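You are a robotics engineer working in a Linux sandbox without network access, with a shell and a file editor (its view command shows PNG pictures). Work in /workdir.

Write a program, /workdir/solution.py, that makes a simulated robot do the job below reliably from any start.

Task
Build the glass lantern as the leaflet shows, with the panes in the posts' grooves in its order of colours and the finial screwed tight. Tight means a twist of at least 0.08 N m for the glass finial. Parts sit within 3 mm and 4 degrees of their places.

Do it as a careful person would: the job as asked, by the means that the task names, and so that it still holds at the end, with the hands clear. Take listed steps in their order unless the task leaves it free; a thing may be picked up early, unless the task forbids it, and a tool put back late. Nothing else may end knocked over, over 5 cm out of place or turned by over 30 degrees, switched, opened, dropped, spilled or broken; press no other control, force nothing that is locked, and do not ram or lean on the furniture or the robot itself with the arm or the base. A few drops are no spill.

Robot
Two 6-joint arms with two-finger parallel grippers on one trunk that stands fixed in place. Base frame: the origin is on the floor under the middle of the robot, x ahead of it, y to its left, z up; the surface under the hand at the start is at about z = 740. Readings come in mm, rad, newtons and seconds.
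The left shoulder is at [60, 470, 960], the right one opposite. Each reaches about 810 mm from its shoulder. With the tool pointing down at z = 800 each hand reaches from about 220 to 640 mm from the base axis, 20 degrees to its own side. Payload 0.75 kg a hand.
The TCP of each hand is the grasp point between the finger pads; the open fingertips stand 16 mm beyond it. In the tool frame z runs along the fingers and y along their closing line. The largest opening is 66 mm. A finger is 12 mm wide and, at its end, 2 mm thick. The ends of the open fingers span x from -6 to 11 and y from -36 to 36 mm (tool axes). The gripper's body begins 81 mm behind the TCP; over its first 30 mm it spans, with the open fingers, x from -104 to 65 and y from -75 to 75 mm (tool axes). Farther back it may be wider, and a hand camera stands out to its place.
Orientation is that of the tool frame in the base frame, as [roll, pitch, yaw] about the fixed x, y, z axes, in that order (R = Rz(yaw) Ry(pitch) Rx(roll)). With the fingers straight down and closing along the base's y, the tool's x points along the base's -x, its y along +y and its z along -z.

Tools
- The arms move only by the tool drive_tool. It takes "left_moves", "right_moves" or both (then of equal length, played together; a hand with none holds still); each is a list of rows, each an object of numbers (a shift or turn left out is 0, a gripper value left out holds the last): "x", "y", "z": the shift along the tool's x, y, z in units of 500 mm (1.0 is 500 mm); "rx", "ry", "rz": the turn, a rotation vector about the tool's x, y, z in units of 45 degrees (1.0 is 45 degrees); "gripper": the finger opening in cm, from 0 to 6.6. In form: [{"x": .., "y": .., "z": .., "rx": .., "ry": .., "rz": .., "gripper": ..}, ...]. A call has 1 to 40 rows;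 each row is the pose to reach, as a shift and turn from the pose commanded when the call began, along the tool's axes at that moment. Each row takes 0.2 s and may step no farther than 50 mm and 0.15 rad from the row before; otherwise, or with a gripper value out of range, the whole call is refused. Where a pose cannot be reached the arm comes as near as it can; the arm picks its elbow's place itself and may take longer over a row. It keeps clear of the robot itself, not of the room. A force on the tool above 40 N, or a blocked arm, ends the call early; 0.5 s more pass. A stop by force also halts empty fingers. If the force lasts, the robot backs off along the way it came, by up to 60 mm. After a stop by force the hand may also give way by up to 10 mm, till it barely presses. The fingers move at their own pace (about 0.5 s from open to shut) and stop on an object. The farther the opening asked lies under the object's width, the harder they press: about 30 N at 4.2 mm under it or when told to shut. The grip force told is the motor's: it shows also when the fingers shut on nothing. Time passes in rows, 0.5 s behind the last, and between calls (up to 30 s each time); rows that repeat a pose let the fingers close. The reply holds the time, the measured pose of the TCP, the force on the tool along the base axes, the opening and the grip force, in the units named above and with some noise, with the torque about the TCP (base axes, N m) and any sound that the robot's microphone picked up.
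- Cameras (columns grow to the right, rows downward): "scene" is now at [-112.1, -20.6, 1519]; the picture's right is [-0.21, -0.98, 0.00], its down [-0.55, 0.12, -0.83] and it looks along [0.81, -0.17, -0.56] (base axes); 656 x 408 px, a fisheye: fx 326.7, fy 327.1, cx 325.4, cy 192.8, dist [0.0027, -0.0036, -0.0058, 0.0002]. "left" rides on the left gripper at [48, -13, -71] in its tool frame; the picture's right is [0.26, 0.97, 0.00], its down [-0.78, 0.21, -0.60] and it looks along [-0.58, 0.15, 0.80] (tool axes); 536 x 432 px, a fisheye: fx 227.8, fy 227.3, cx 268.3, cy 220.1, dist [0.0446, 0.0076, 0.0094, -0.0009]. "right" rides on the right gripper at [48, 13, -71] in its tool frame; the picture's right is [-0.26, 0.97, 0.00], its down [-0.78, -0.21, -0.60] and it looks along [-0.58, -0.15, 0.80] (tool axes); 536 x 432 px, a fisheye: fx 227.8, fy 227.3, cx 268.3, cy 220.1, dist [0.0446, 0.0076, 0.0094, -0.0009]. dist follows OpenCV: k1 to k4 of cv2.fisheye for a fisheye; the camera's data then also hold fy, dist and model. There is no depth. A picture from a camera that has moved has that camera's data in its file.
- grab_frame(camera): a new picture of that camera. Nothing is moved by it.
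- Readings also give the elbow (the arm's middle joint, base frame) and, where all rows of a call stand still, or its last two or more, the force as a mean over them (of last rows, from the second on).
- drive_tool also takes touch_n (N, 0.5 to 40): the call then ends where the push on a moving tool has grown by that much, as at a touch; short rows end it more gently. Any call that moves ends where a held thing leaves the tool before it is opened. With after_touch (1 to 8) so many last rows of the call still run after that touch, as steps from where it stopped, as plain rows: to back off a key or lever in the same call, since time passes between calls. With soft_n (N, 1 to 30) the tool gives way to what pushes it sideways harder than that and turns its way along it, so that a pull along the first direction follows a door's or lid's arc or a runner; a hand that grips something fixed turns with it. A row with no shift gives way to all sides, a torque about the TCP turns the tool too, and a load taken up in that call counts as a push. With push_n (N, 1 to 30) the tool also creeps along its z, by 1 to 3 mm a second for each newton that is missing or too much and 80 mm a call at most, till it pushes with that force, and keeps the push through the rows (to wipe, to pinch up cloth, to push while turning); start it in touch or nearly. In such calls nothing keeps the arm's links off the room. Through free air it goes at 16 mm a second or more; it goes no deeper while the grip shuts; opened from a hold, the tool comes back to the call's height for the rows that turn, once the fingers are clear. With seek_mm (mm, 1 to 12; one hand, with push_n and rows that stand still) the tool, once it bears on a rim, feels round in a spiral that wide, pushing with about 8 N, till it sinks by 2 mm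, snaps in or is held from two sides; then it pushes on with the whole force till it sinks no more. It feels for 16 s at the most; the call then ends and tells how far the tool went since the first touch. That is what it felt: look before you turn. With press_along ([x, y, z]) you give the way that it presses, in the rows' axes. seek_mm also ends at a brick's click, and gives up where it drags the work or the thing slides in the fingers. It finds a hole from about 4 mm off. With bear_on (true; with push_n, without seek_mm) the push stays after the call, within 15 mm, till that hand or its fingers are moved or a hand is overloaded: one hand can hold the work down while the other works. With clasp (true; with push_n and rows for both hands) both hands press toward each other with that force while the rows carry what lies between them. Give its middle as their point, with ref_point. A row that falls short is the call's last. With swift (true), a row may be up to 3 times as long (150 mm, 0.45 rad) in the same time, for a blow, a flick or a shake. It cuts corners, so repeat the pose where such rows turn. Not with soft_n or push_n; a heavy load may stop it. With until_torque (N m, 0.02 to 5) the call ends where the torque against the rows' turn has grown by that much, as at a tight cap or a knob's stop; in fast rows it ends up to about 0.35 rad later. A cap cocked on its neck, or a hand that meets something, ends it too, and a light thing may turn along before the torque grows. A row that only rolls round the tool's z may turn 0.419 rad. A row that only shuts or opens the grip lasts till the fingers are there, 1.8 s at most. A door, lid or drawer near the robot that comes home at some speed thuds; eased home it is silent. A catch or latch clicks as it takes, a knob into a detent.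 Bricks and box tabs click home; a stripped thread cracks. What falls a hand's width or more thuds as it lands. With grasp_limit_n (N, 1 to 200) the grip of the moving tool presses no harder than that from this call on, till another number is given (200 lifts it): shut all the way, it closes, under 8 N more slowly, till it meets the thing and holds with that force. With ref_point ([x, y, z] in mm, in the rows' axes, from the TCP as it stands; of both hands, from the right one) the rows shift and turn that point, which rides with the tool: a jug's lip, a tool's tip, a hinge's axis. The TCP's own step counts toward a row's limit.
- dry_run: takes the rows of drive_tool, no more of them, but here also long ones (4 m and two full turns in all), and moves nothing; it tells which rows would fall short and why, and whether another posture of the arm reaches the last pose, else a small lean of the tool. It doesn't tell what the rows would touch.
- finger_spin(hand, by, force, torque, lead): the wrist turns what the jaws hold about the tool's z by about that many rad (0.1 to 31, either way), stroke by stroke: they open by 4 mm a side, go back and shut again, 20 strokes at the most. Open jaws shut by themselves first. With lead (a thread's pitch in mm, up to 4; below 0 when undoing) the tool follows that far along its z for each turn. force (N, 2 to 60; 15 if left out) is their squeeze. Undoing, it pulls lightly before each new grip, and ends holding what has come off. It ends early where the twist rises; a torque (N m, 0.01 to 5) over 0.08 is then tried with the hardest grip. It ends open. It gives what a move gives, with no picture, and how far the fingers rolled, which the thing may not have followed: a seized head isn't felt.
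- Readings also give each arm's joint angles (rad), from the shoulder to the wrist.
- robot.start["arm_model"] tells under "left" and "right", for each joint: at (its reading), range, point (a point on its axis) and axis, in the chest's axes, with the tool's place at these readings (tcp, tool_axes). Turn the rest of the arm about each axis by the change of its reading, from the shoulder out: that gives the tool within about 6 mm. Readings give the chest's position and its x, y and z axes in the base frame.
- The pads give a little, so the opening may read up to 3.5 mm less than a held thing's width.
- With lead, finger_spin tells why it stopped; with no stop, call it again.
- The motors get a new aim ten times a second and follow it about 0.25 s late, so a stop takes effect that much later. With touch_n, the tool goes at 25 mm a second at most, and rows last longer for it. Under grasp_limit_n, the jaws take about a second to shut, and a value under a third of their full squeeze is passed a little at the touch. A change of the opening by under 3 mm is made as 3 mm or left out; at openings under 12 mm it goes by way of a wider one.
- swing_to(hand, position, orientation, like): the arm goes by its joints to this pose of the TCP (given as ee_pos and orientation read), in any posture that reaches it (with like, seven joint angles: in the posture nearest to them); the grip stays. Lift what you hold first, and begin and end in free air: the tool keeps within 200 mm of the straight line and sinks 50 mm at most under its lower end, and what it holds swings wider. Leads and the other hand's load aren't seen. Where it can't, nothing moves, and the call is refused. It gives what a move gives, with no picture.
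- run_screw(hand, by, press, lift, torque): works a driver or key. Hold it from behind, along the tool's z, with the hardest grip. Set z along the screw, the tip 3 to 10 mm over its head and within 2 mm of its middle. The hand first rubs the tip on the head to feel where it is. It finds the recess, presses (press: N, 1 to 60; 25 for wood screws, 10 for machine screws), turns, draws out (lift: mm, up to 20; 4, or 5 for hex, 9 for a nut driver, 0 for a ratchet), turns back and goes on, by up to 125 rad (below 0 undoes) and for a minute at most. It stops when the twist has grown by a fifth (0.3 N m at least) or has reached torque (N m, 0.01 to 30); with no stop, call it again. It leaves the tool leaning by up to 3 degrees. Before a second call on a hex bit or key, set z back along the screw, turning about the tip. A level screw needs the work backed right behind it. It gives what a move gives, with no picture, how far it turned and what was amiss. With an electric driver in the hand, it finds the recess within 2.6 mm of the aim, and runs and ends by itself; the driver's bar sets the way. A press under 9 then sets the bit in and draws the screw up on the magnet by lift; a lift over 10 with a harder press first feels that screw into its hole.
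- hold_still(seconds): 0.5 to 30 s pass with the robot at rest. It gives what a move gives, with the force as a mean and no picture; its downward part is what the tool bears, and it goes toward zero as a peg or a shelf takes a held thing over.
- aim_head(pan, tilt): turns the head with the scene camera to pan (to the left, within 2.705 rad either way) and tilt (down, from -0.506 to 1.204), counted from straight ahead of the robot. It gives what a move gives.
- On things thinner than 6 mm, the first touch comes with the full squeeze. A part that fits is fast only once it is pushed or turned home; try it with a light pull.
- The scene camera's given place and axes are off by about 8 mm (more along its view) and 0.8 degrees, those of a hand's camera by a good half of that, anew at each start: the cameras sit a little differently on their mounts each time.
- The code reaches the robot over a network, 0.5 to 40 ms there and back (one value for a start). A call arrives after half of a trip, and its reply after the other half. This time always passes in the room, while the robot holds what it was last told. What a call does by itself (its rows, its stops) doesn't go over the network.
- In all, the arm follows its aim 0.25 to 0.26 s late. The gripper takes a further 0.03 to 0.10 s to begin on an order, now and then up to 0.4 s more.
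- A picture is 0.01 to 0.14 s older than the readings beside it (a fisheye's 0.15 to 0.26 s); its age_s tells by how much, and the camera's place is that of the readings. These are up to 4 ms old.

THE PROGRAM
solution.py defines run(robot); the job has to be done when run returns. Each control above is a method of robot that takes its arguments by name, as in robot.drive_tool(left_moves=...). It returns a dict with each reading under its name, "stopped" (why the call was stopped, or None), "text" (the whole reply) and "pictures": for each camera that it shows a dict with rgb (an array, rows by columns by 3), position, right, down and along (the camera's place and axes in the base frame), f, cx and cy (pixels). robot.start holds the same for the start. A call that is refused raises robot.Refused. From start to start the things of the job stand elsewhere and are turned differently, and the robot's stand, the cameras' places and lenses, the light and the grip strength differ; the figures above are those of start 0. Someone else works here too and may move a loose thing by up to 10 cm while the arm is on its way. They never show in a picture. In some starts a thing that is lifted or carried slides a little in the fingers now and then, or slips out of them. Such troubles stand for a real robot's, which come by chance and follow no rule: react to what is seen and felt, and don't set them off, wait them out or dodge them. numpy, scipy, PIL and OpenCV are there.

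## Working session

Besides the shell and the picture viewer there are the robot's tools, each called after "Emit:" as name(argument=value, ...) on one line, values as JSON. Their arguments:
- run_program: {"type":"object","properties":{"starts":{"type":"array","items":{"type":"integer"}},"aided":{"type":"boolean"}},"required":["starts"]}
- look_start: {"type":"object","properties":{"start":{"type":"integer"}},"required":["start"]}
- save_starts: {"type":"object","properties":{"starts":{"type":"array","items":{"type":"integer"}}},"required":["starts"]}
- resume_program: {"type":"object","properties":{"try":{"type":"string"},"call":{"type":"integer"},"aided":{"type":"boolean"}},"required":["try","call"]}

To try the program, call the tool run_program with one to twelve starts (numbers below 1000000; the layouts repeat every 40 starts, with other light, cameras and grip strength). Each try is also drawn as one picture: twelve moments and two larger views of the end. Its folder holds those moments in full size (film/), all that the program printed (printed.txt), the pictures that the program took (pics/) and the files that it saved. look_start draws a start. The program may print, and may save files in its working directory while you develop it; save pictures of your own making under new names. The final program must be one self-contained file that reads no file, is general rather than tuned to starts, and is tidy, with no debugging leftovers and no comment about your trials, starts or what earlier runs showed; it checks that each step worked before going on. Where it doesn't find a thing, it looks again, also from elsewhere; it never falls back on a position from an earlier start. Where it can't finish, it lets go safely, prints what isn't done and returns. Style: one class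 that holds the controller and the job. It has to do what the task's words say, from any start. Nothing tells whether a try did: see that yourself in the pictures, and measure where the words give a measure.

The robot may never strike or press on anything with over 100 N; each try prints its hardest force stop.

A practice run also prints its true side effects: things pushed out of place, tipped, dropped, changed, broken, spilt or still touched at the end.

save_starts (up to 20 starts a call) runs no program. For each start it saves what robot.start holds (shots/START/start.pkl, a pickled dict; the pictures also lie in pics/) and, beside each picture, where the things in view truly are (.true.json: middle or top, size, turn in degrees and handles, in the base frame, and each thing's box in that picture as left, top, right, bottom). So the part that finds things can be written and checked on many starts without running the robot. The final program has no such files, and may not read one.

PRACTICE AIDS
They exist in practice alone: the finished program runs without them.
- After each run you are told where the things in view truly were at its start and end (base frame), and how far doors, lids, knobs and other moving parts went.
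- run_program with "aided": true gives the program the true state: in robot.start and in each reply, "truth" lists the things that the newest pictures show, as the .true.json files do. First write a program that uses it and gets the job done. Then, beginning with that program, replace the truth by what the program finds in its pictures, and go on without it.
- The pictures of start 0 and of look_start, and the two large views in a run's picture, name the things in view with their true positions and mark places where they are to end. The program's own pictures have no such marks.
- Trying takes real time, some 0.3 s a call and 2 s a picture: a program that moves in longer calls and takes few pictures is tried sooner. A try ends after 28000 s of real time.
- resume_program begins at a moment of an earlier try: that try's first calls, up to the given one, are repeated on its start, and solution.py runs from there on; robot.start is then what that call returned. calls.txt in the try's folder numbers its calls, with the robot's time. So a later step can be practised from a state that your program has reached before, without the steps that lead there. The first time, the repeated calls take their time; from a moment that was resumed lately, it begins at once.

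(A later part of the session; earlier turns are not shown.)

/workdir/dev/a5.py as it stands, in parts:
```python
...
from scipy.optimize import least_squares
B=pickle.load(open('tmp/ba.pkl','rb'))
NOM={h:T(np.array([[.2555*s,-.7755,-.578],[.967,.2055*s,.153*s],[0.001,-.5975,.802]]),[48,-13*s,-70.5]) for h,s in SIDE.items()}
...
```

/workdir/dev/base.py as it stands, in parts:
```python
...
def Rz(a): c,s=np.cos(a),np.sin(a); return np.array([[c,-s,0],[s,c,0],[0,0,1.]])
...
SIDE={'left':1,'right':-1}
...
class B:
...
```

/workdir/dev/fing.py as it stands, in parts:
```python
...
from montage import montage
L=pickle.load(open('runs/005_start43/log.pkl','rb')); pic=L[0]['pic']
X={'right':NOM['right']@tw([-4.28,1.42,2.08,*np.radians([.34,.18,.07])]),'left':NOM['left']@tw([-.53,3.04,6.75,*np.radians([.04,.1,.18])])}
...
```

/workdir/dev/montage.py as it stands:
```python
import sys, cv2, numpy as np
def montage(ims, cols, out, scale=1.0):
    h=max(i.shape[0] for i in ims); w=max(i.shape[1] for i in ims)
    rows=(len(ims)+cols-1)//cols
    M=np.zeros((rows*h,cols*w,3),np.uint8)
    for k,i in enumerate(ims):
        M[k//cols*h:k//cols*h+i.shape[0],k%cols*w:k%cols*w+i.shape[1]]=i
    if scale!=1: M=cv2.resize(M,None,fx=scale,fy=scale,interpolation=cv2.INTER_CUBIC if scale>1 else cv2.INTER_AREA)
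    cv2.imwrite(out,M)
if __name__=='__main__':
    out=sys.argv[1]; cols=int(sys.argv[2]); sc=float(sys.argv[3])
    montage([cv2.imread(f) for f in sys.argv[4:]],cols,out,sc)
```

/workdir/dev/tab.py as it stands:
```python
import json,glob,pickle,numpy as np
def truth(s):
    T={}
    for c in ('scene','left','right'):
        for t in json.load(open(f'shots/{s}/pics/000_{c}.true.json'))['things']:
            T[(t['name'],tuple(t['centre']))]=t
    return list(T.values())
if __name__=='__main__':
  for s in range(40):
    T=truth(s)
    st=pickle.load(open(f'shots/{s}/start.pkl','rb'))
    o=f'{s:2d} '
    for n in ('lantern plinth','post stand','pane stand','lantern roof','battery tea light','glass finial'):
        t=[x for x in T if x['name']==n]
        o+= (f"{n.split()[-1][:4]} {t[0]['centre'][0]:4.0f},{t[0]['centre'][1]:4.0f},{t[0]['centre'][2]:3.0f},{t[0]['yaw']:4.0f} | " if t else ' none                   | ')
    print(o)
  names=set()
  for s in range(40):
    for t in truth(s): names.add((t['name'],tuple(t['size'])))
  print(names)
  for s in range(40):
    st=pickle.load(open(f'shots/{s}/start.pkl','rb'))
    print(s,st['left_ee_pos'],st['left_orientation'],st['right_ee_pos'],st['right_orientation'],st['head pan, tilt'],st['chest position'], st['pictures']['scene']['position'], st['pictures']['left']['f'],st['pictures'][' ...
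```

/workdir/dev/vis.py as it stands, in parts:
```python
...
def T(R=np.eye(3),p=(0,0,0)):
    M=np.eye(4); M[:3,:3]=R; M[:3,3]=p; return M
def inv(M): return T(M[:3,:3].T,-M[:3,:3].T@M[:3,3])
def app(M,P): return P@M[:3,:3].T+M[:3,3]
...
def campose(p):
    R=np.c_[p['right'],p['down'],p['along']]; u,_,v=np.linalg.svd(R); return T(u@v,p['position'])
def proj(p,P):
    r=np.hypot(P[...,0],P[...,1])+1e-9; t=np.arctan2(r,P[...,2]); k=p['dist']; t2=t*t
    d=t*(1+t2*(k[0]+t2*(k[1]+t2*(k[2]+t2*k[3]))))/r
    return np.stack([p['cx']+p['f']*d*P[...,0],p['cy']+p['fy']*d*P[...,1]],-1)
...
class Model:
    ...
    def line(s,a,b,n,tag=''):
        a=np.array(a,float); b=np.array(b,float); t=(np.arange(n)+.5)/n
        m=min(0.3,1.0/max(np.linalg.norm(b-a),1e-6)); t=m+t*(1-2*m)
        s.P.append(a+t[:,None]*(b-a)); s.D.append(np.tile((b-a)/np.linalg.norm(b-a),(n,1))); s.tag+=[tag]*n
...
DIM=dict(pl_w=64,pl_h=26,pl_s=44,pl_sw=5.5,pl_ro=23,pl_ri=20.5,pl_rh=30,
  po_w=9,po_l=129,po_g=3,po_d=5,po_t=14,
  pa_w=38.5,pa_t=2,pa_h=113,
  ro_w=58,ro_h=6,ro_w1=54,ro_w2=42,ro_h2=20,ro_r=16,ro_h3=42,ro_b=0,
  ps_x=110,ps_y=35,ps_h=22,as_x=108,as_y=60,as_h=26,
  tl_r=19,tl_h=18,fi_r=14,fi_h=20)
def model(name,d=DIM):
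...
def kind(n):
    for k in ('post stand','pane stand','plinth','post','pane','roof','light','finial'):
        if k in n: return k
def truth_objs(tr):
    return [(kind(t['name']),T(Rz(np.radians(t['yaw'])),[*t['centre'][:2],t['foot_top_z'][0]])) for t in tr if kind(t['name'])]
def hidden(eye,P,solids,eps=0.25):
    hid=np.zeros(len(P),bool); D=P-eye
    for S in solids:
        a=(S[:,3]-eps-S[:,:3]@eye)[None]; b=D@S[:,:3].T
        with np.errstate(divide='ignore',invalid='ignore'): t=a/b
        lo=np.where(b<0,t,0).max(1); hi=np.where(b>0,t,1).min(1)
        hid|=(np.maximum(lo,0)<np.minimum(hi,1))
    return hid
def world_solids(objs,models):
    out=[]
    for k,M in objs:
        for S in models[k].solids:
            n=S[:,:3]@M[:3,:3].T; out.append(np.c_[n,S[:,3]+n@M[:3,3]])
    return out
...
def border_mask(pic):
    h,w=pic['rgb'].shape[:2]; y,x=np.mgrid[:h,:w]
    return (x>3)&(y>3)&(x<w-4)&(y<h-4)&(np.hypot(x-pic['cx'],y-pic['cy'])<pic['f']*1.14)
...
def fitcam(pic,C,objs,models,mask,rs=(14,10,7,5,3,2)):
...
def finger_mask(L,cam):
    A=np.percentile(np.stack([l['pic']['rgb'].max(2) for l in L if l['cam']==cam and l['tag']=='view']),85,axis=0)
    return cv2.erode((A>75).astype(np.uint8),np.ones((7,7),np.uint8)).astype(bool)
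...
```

View /workdir/tmp/m.png

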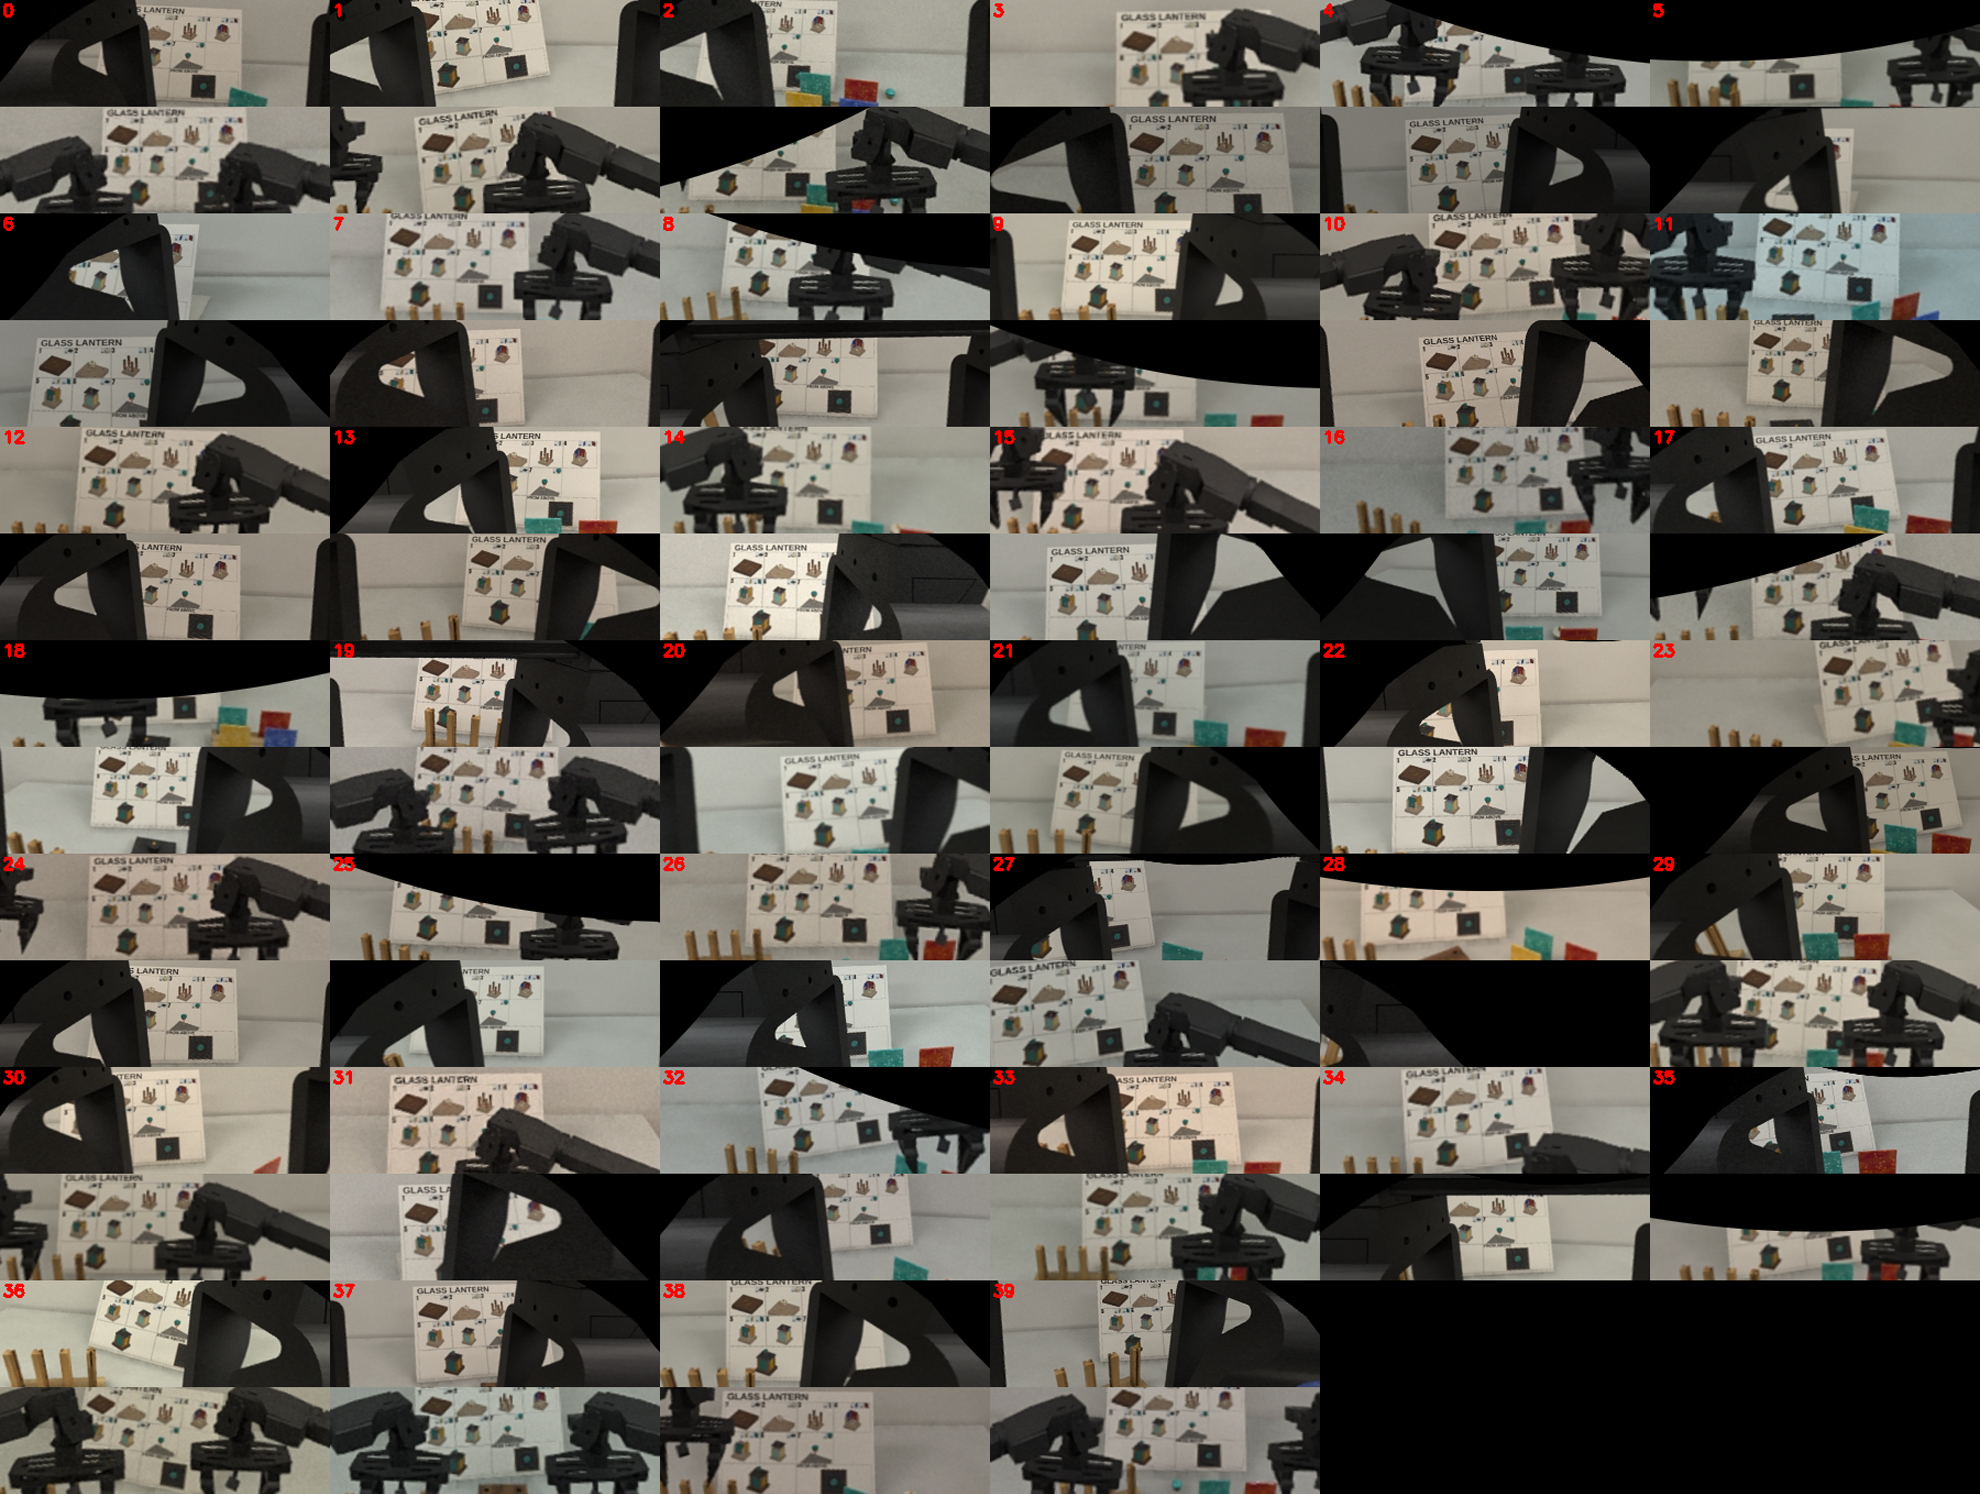

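Emit:
save_starts(starts=[45,49,41,42,51,58,59,60,68,71,77,79,85,89,56,66,67,75,76,78])

```text
shots/45: start.pkl, pics/000_scene.true.json, pics/000_right.true.json, pics/000_left.true.json
shots/49: start.pkl, pics/000_scene.true.json, pics/000_right.true.json, pics/000_left.true.json
shots/41: start.pkl, pics/000_scene.true.json, pics/000_right.true.json, pics/000_left.true.json
shots/42: start.pkl, pics/000_scene.true.json, pics/000_right.true.json, pics/000_left.true.json
shots/51: start.pkl, pics/000_scene.true.json, pics/000_right.true.json, pics/000_left.true.json
shots/58: start.pkl, pics/000_scene.true.json, pics/000_right.true.json, pics/000_left.true.json
shots/59: start.pkl, pics/000_scene.true.json, pics/000_right.true.json, pics/000_left.true.json
shots/60: start.pkl, pics/000_scene.true.json, pics/000_right.true.json, pics/000_left.true.json
shots/68: start.pkl, pics/000_scene.true.json, pics/000_right.true.json, pics/000_left.true.json
shots/71: start.pkl, pics/000_scene.true.json, pics/000_right.true.json, pics/000_left.true.json
shots/77: start.pkl, pics/000_scene.true.json, pics/000_right.true.json, pics/000_left.true.json
shots/79: start.pkl, pics/000_scene.true.json, pics/000_right.true.json, pics/000_left.true.json
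shots/85: start.pkl, pics/000_scene.true.json, pics/000_right.true.json, pics/000_left.true.json
shots/89: start.pkl, pics/000_scene.true.json, pics/000_right.true.json, pics/000_left.true.json
shots/56: start.pkl, pics/000_scene.true.json, pics/000_right.true.json, pics/000_left.true.json
shots/66: start.pkl, pics/000_scene.true.json, pics/000_right.true.json, pics/000_left.true.json
shots/67: start.pkl, pics/000_scene.true.json, pics/000_right.true.json, pics/000_left.true.json
shots/75: start.pkl, pics/000_scene.true.json, pics/000_right.true.json, pics/000_left.true.json
shots/76: start.pkl, pics/000_scene.true.json, pics/000_right.true.json, pics/000_left.true.json
shots/78: start.pkl, pics/000_scene.true.json, pics/000_right.true.json, pics/000_left.true.json
```

```bash
cd /workdir
cat > dev/a8.py <<'E'
from vis import *
from montage import montage
L=pickle.load(open('runs/005_start43/log.pkl','rb')); B=pickle.load(open('tmp/ba.pkl','rb'))
V=[v for v in B['V'] if v['run']=='005_start43']; Ls=[l for l in L if l['tag']=='view']
M=T(Rz(np.radians(2)),[701,-125,740])
u,v=np.meshgrid(np.arange(230,-230,-.5),np.arange(300,-20,-.5))
a=np.arctan2(96.5,265); P=app(M,np.stack([-96.5+v*np.sin(a),u,v*np.cos(a)],-1))
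ims=[]
for l,vv in zip(Ls,V):
    if vv['q'][0]<350: continue
    m=finger_mask(L,l['cam']) if not ims or last!=l['cam'] else m; last=l['cam']
    uv=proj(l['pic'],app(inv(vv['C']),P)).astype(np.float32); im=cv2.remap(l['pic']['rgb'],uv[...,0],uv[...,1],cv2.INTER_LINEAR).astype(float)
    ok=cv2.remap((m&border_mask(l['pic'])).astype(np.uint8),uv[...,0],uv[...,1],cv2.INTER_NEAREST)>0; im[~ok]=np.nan; ims.append(im)
A=np.nan_to_num(np.nanmedian(ims,0)).astype(np.uint8)[:,:,::-1].copy()
for x in range(-220,221,20): cv2.putText(A,str(x),(int((230-x)*2)-12,10),0,.33,(0,0,255)); cv2.line(A,(int((230-x)*2),12),(int((230-x)*2),20),(0,0,255))
for y in range(0,300,20): cv2.putText(A,str(y),(0,int((300-y)*2)+4),0,.33,(0,0,255))
# close views of finial, post tops
L4=pickle.load(open('runs/004_start3/log.pkl','rb'))
def crop(l,x,y,r,s): return cv2.resize(cv2.rotate(l['pic']['rgb'][:,:,::-1].copy(),cv2.ROTATE_180)[y-r:y+r,x-r:x+r],(s,s),interpolation=cv2.INTER_CUBIC)
c=np.vstack([np.hstack([crop(L4[9],253,115,24,320),crop(L4[9],398,310,28,320),crop(L4[13],260,300,34,320)]),np.hstack([crop(L4[15],157,287,34,320),crop(L4[15],380,305,34,320),crop(L4[17],265,302,40,320)])])
cv2.imwrite('tmp/m.png',np.hstack([A,c]))
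E
python3 dev/a8.py 2>/dev/null
```

```text
(no output)
```

View /workdir/tmp/m.png

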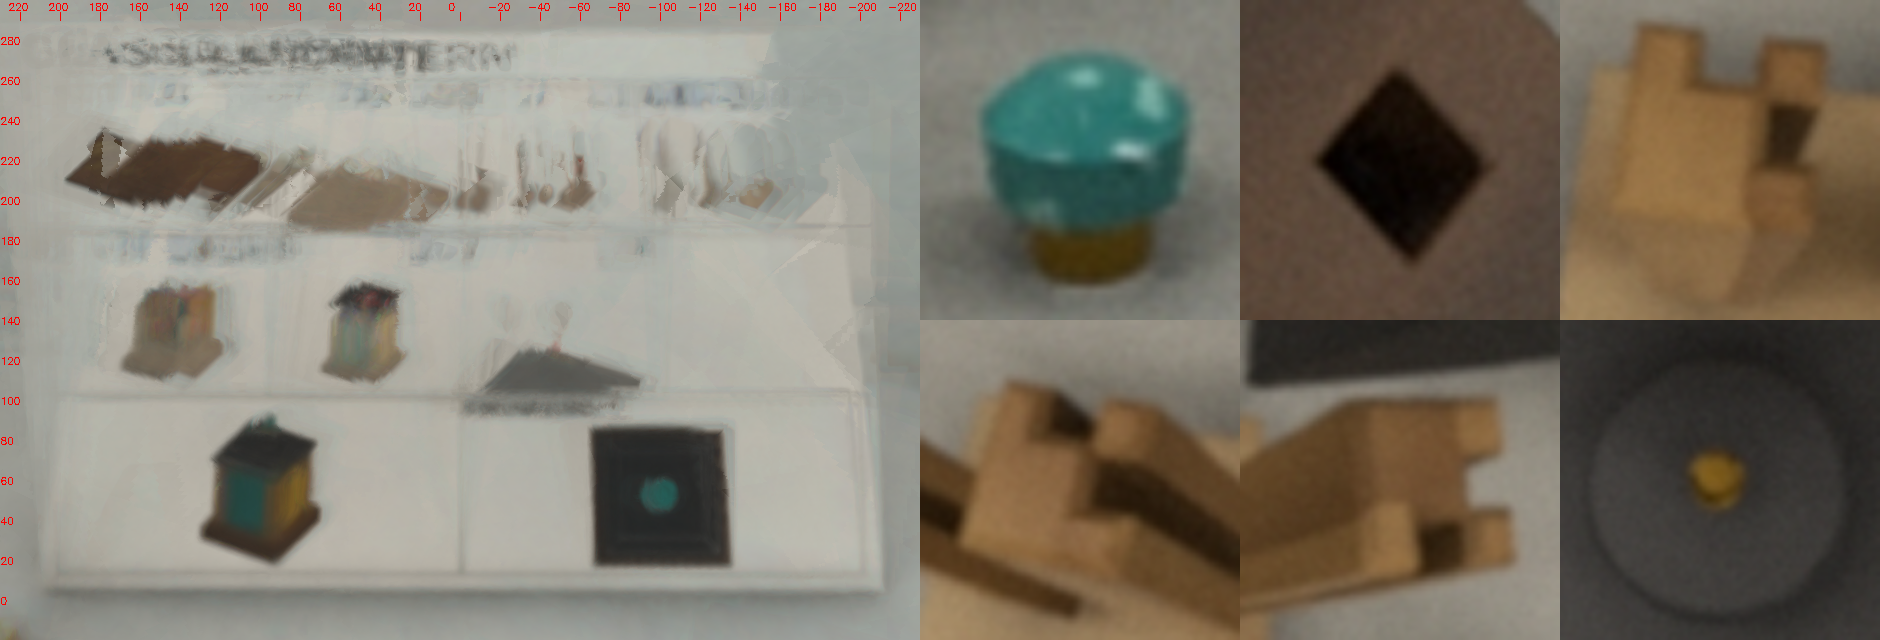

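```bash
cd /workdir; cat > dev/a8.py <<'E'
from vis import *
from montage import montage
L=pickle.load(open('runs/005_start43/log.pkl','rb')); B=pickle.load(open('tmp/ba.pkl','rb'))
V=[v for v in B['V'] if v['run']=='005_start43']; Ls=[l for l in L if l['tag']=='view']
M=T(Rz(np.radians(2)),[701,-125,740]); masks={h:(finger_mask(L,h)&border_mask(L[0]['pic'])).astype(np.uint8) for h in SIDE}
def stack(a,x0,step):
    u,v=np.meshgrid(np.arange(230,-230,-step),np.arange(320,-20,-step))
    P=app(M,np.stack([x0+v*np.sin(a),u,v*np.cos(a)],-1)); ims=[]
    for l,vv in zip(Ls,V):
        if vv['q'][0]<350: continue
        uv=proj(l['pic'],app(inv(vv['C']),P)).astype(np.float32); im=cv2.remap(l['pic']['rgb'],uv[...,0],uv[...,1],cv2.INTER_LINEAR).astype(float)
        ok=cv2.remap(masks[l['cam']],uv[...,0],uv[...,1],cv2.INTER_NEAREST)>0; im[~ok]=np.nan; ims.append(im)
    return np.nan_to_num(np.nanmedian(ims,0))
best=max(((np.abs(np.diff(stack(np.radians(a),x0,3.).mean(2)[10:100,8:-8],axis=1))**2).mean(),a,x0) for a in (20,23,26,29,32) for x0 in (-100,-96,-92)); print(best)
A=stack(np.radians(best[1]),best[2],.5).astype(np.uint8)[:,:,::-1].copy()
for x in range(-220,221,20): cv2.putText(A,str(x),(int((230-x)*2)-12,10),0,.33,(0,0,255)); cv2.line(A,(int((230-x)*2),12),(int((230-x)*2),20),(0,0,255))
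for y in range(0,320,20): cv2.putText(A,str(y),(0,int((320-y)*2)+4),0,.33,(0,0,255))
cv2.imwrite('tmp/m.png',A)
E
python3 dev/a8.py 2>/dev/null
cat > dev/a9.py <<'E'
from vis import *
import json,glob,os
from tab import truth
from collections import defaultdict
from montage import montage
DIM.update(pickle.load(open('tmp/ba.pkl','rb'))['d'])
lay=defaultdict(dict)
for d in glob.glob('shots/*'):
    s=int(d[6:])
    for t in truth(s): lay[s%40][(t['name'],tuple(t['centre']))]=t
json.dump({k:list(v.values()) for k,v in lay.items()},open('dev/layouts.json','w'))
print({k:sorted({'post stand','pane stand','lantern leaflet','glass finial','battery tea light'}-{n for n,_ in v}) for k,v in sorted(lay.items()) if len(v)<14})
models={k:model(k) for k in ('post stand','pane stand','plinth','post','pane','roof','light','finial')}
def surf(name):
    g=lambda hx,hy,z:np.array([[x,y,z] for x in np.linspace(-hx,hx,6) for y in np.linspace(-hy,hy,6)])
    k=kind(name)
    if k=='plinth': P=g(52,52,24); return P[(np.hypot(P[:,0],P[:,1])>30)&(np.abs(P[:,:2]).min(1)<35)]
    if k=='roof': return g(45,45,24)
    if k=='post stand': P=g(100,27,22); return P[np.abs(P[:,1])>20]
    if k=='pane stand': return g(95,22,26)
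    if k=='light': a=np.arange(12)*.52; return np.c_[12*np.cos(a),12*np.sin(a),0*a+19]
    if k=='finial': return g(6,6,27)
    if k=='pane': P=g(26,28,0); return np.r_[np.c_[P[:,0],0*P[:,0]+2,P[:,1]+70],np.c_[P[:,0],0*P[:,0]-2,P[:,1]+70]]
    if k=='post': return np.array([[x,y,z] for z in np.linspace(30,120,8) for x,y in ((-9,0),(0,-9))]+[[-2,-2,129]])
S=defaultdict(list)
for d in sorted(glob.glob('shots/*')):
    s=int(d[6:]); st=pickle.load(open(d+'/start.pkl','rb')); tr=[t for t in lay[s%40].values() if kind(t['name'])]; objs=truth_objs(tr)
    for h in ('left','right','scene'):
        p=st['pictures'][h]; mx=p['rgb'].max(2)
        m=border_mask(p)&(cv2.erode(mx,np.ones((5,5),np.uint8))>np.percentile(mx,80)*.25)
        try: C,e,w=fitcam(p,campose(p),objs,models,border_mask(p))
        except Exception: continue
        if w.sum()<200: continue
        rgb=p['rgb'].astype(float)+4; br=rgb.mean(2); sat=(rgb.max(2)-rgb.min(2))/br
        ok=border_mask(p)&(sat<.3); ok&=br>np.percentile(br[ok],65); white=np.median(rgb[ok],0)
        F=np.log(cv2.GaussianBlur(rgb,(0,0),.8)/white); F=np.stack([F.mean(2),F[...,0]-F[...,1],F[...,1]-F[...,2]],-1)
        sol=world_solids(objs,models)
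        for t,(k,M) in list(zip(tr,objs))+[(dict(name='table'),(None,None))]:
            P=app(M,surf(t['name'])) if k else np.array([[x,y,740.] for x in range(300,600,40) for y in range(-300,400,50)])
            P=P[~hidden(C[:3,3],P,sol)]; uv=proj(p,app(inv(C),P)).round().astype(int)
            uv=uv[(uv>0).all(1)&(uv<[p['rgb'].shape[1],p['rgb'].shape[0]]).all(1)]; uv=uv[border_mask(p)[uv[:,1],uv[:,0]]]
            f=F[uv[:,1],uv[:,0]]
            if k!='roof': f=f[~((f[:,0]<-.8)&(np.abs(f[:,1:]).max(1)<.15))]
            if len(f): S[t['name']].append(f)
        S['white'].append(np.array([[np.log(white).mean(),np.log(white[0]/white[1]),np.log(white[1]/white[2])]]))
for k,v in S.items():
    v=np.concatenate(v); print('%-22s'%k,len(v),*[np.percentile(v[:,i],[3,15,50,85,97]) for i in range(3)])
pickle.dump({k:np.concatenate(v) for k,v in S.items()},open('tmp/col.pkl','wb'))
E
time python3 dev/a9.py
```

```text
(np.float64(187.27920834459763), 29, -92)
{7: ['lantern leaflet', 'post stand'], 8: ['lantern leaflet', 'post stand'], 12: ['lantern leaflet', 'post stand'], 16: ['lantern leaflet', 'post stand'], 23: ['lantern leaflet', 'post stand'], 25: ['lantern leaflet', 'post stand'], 32: ['lantern leaflet', 'post stand'], 33: ['lantern leaflet', 'post stand'], 34: ['lantern leaflet', 'post stand']}
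lantern plinth         3241 [-1.11 -0.99 -0.85 -0.74 -0.64] [0.2  0.24 0.27 0.3  0.32] [0.12 0.18 0.24 0.28 0.33]
grooved corner post    3512 [-1.07 -0.76 -0.63 -0.4  -0.14] [0.04 0.16 0.24 0.26 0.28] [0.04 0.23 0.4  0.45 0.49]
yellow lantern pane    3816 [-0.74 -0.62 -0.49 -0.37 -0.26] [0.15 0.18 0.21 0.23 0.25] [0.42 0.61 0.79 0.97 1.11]
red lantern pane       3218 [-1.5  -1.35 -1.19 -0.93 -0.61] [0.28 0.62 0.9  1.08 1.22] [-0.21  0.11  0.42  0.59  0.7 ]
blue lantern pane      3293 [-0.99 -0.87 -0.73 -0.57 -0.37] [-0.28 -0.25 -0.22 -0.12  0.05] [-0.69 -0.63 -0.55 -0.44 -0.23]
battery tea light      1175 [-0.26 -0.01  0.09  0.17  0.25] [-0.    0.02  0.03  0.05  0.08] [0.01 0.04 0.06 0.08 0.15]
lantern roof           3867 [-1.43 -1.3  -1.14 -0.86 -0.2 ] [-0.02 -0.01  0.    0.01  0.03] [-0.05 -0.04 -0.02  0.    0.03]
glass finial           3537 [-0.68 -0.43 -0.31 -0.2  -0.08] [-0.92 -0.77 -0.66 -0.48 -0.02] [-0.03 -0.02 -0.01 -0.    0.02]
pane stand             1331 [-0.72 -0.53 -0.4  -0.3  -0.24] [0.06 0.13 0.17 0.19 0.21] [-0.09  0.2   0.28  0.34  0.5 ]
post stand             818 [-0.71 -0.49 -0.32 -0.2  -0.11] [0.12 0.14 0.17 0.19 0.21] [0.19 0.25 0.28 0.31 0.33]
table                  7360 [-0.48 -0.19 -0.04  0.04  0.11] [-0.02 -0.01 -0.    0.    0.05] [-0.01 -0.01  0.    0.01  0.07]
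white                  118 [4.9  5.   5.08 5.19 5.25] [-0.04 -0.01  0.01  0.05  0.07] [0.02 0.04 0.07 0.09 0.12]
teal lantern pane      3281 [-1.18 -0.87 -0.73 -0.6  -0.41] [-0.96 -0.85 -0.71 -0.49 -0.01] [0.02 0.03 0.05 0.07 0.24]
real	0m32.229s
user	0m32.155s
sys	0m0.220s
```

View /workdir/tmp/m.png

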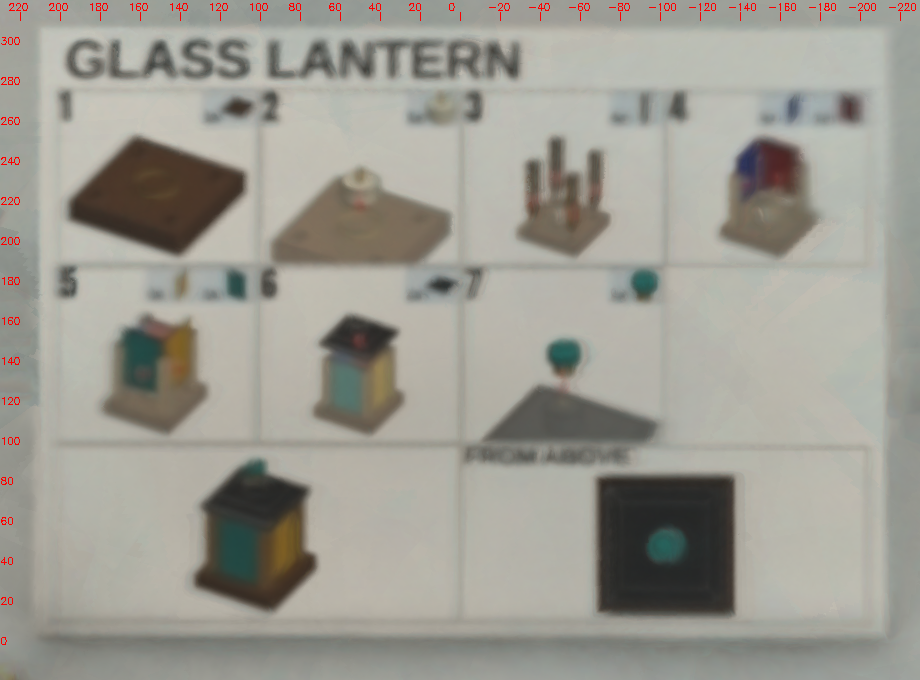

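```bash
cd /workdir; ls; ls dev tmp runs; cat dev/base.py
```

```text
dev
pics
runs
shots
solution.py
start0
tmp
dev:
a1.py
a2.py
a3.py
a4.py
a5.py
a6.py
a7.py
a8.py
a9.py
ba.py
base.py
e1.py
e2.py
fing.py
layouts.json
montage.py
tab.py
vis.py

runs:
003_start3
004_start3
005_start3
005_start43

tmp:
ba.pkl
col.pkl
fing.pkl
m.png
m2.png
import time, pickle
import numpy as np, cv2
from scipy.spatial.transform import Rotation as Rot
np.set_printoptions(precision=2, suppress=True, linewidth=200)
def rpy(o): return Rot.from_euler('xyz',o).as_matrix()
def rv(v): return Rot.from_rotvec(v).as_matrix()
def lg(R): return Rot.from_matrix(R).as_rotvec()
def Rz(a): c,s=np.cos(a),np.sin(a); return np.array([[c,-s,0],[s,c,0],[0,0,1.]])
def Ry(a): c,s=np.cos(a),np.sin(a); return np.array([[c,0,s],[0,1.,0],[-s,0,c]])
def Rx(a): c,s=np.cos(a),np.sin(a); return np.array([[1.,0,0],[0,c,-s],[0,s,c]])
DOWN=np.diag([-1.,1,-1])
SIDE={'left':1,'right':-1}
def fk(h,q):
    s=-SIDE[h]; S=np.array([60,470.*SIDE[h],960])
    R=Rz(s*q[0])@Ry(q[1]); p=S+R@[59.5,0,300]
    R=R@Ry(q[2]); p=p+R@[0,0,300.]
    R=R@Rz(s*q[3])@Ry(q[4])@Rz(s*q[5])
    return p+R@[0,0,199.8],R
def ik(h,p,R,near=None):
    s=-SIDE[h]; S=np.array([60,470.*SIDE[h],960])
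    w=p-R[:,2]*199.8-S; r=np.hypot(w[0],w[1]); d=np.linalg.norm(w); L=np.hypot(59.5,300); a0=np.arctan2(59.5,300)
    c=(d*d-L*L-300**2)/(2*L*300)
    if abs(c)>1: return None
    b=np.arccos(c); q0=np.arctan2(w[1],w[0])
    q1=np.arctan2(r,w[2])-np.arctan2(300*np.sin(b),L+300*c)-a0; q2=b+a0
    M=(Rz(q0)@Ry(q1+q2)).T@R
    q=np.array([s*q0,q1,q2,s*np.arctan2(M[1,2],M[0,2]),np.arccos(np.clip(M[2,2],-1,1)),s*np.arctan2(M[2,1],-M[2,0])])
    return q
class B:
    def __init__(s,robot):
        s.r=robot; s.st=robot.start; s.log=[]; s.mv=[]; s.n=0; s.cmd={h:s.pose(h) for h in SIDE}
    def pose(s,h): return np.array(s.st[h+'_ee_pos'],float), rpy(s.st[h+'_orientation'])
    def q(s,h): return np.delete(np.array(s.st[h+'_joint angles']),2)
    def swing(s,h,p,R):
        s.st=s.r.swing_to(hand=h,position=[float(x) for x in p],orientation=[float(x) for x in Rot.from_matrix(R).as_euler('xyz')])
        s.cmd[h]=(np.array(p,float),R); s.note(h,'swing')
    def note(s,h,tag):
        s.mv.append(dict(h=h,tag=tag,cmd=s.cmd[h],st={k:v for k,v in s.st.items() if k not in('pictures','truth')}))
    def path(s,h,poses,grip=None,tag='',**kw):
        p0,R0=s.cmd[h]; rows=[]
        for p,R in poses:
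            a=R0.T@(p-p0)/500; b=lg(R0.T@R)/(np.pi/4)
            r=dict(x=a[0],y=a[1],z=a[2],rx=b[0],ry=b[1],rz=b[2])
            if grip is not None: r['gripper']=grip/10
            rows.append({k:float(v) for k,v in r.items()})
        s.st=s.r.drive_tool(**{h+'_moves':rows},**kw)
        s.cmd[h]=poses[-1]; s.note(h,tag)
        if s.st['stopped'] or 'short' in s.st['text']: print('STOP',s.st['stopped'],s.st['text'][:400])
    def move(s,h,p,R,step=40,astep=0.13,grip=None,hold=0,tag='',**kw):
        p0,R0=s.cmd[h]; p=np.array(p,float); w=lg(R0.T@R)
        n=int(max(1,np.ceil(np.linalg.norm(p-p0)/step),np.ceil(np.linalg.norm(w)/astep)))
        s.path(h,[(p0+(p-p0)*i/n,R0@rv(w*i/n)) for i in list(range(1,n+1))+[n]*hold],grip,tag,**kw)
    def snap(s,c,tag=''):
        r=s.r.grab_frame(camera=c)
        p=dict(r['pictures'][c])
        s.log.append(dict(tag=tag,cam=c,pic=p,truth=r.get('truth'),cmd=dict(s.cmd),last={k:v for k,v in s.st.items() if k not in('pictures','truth')}))
        return r
    def save(s): pickle.dump(s.log,open('log.pkl','wb')); pickle.dump(s.mv,open('mv.pkl','wb'))
```

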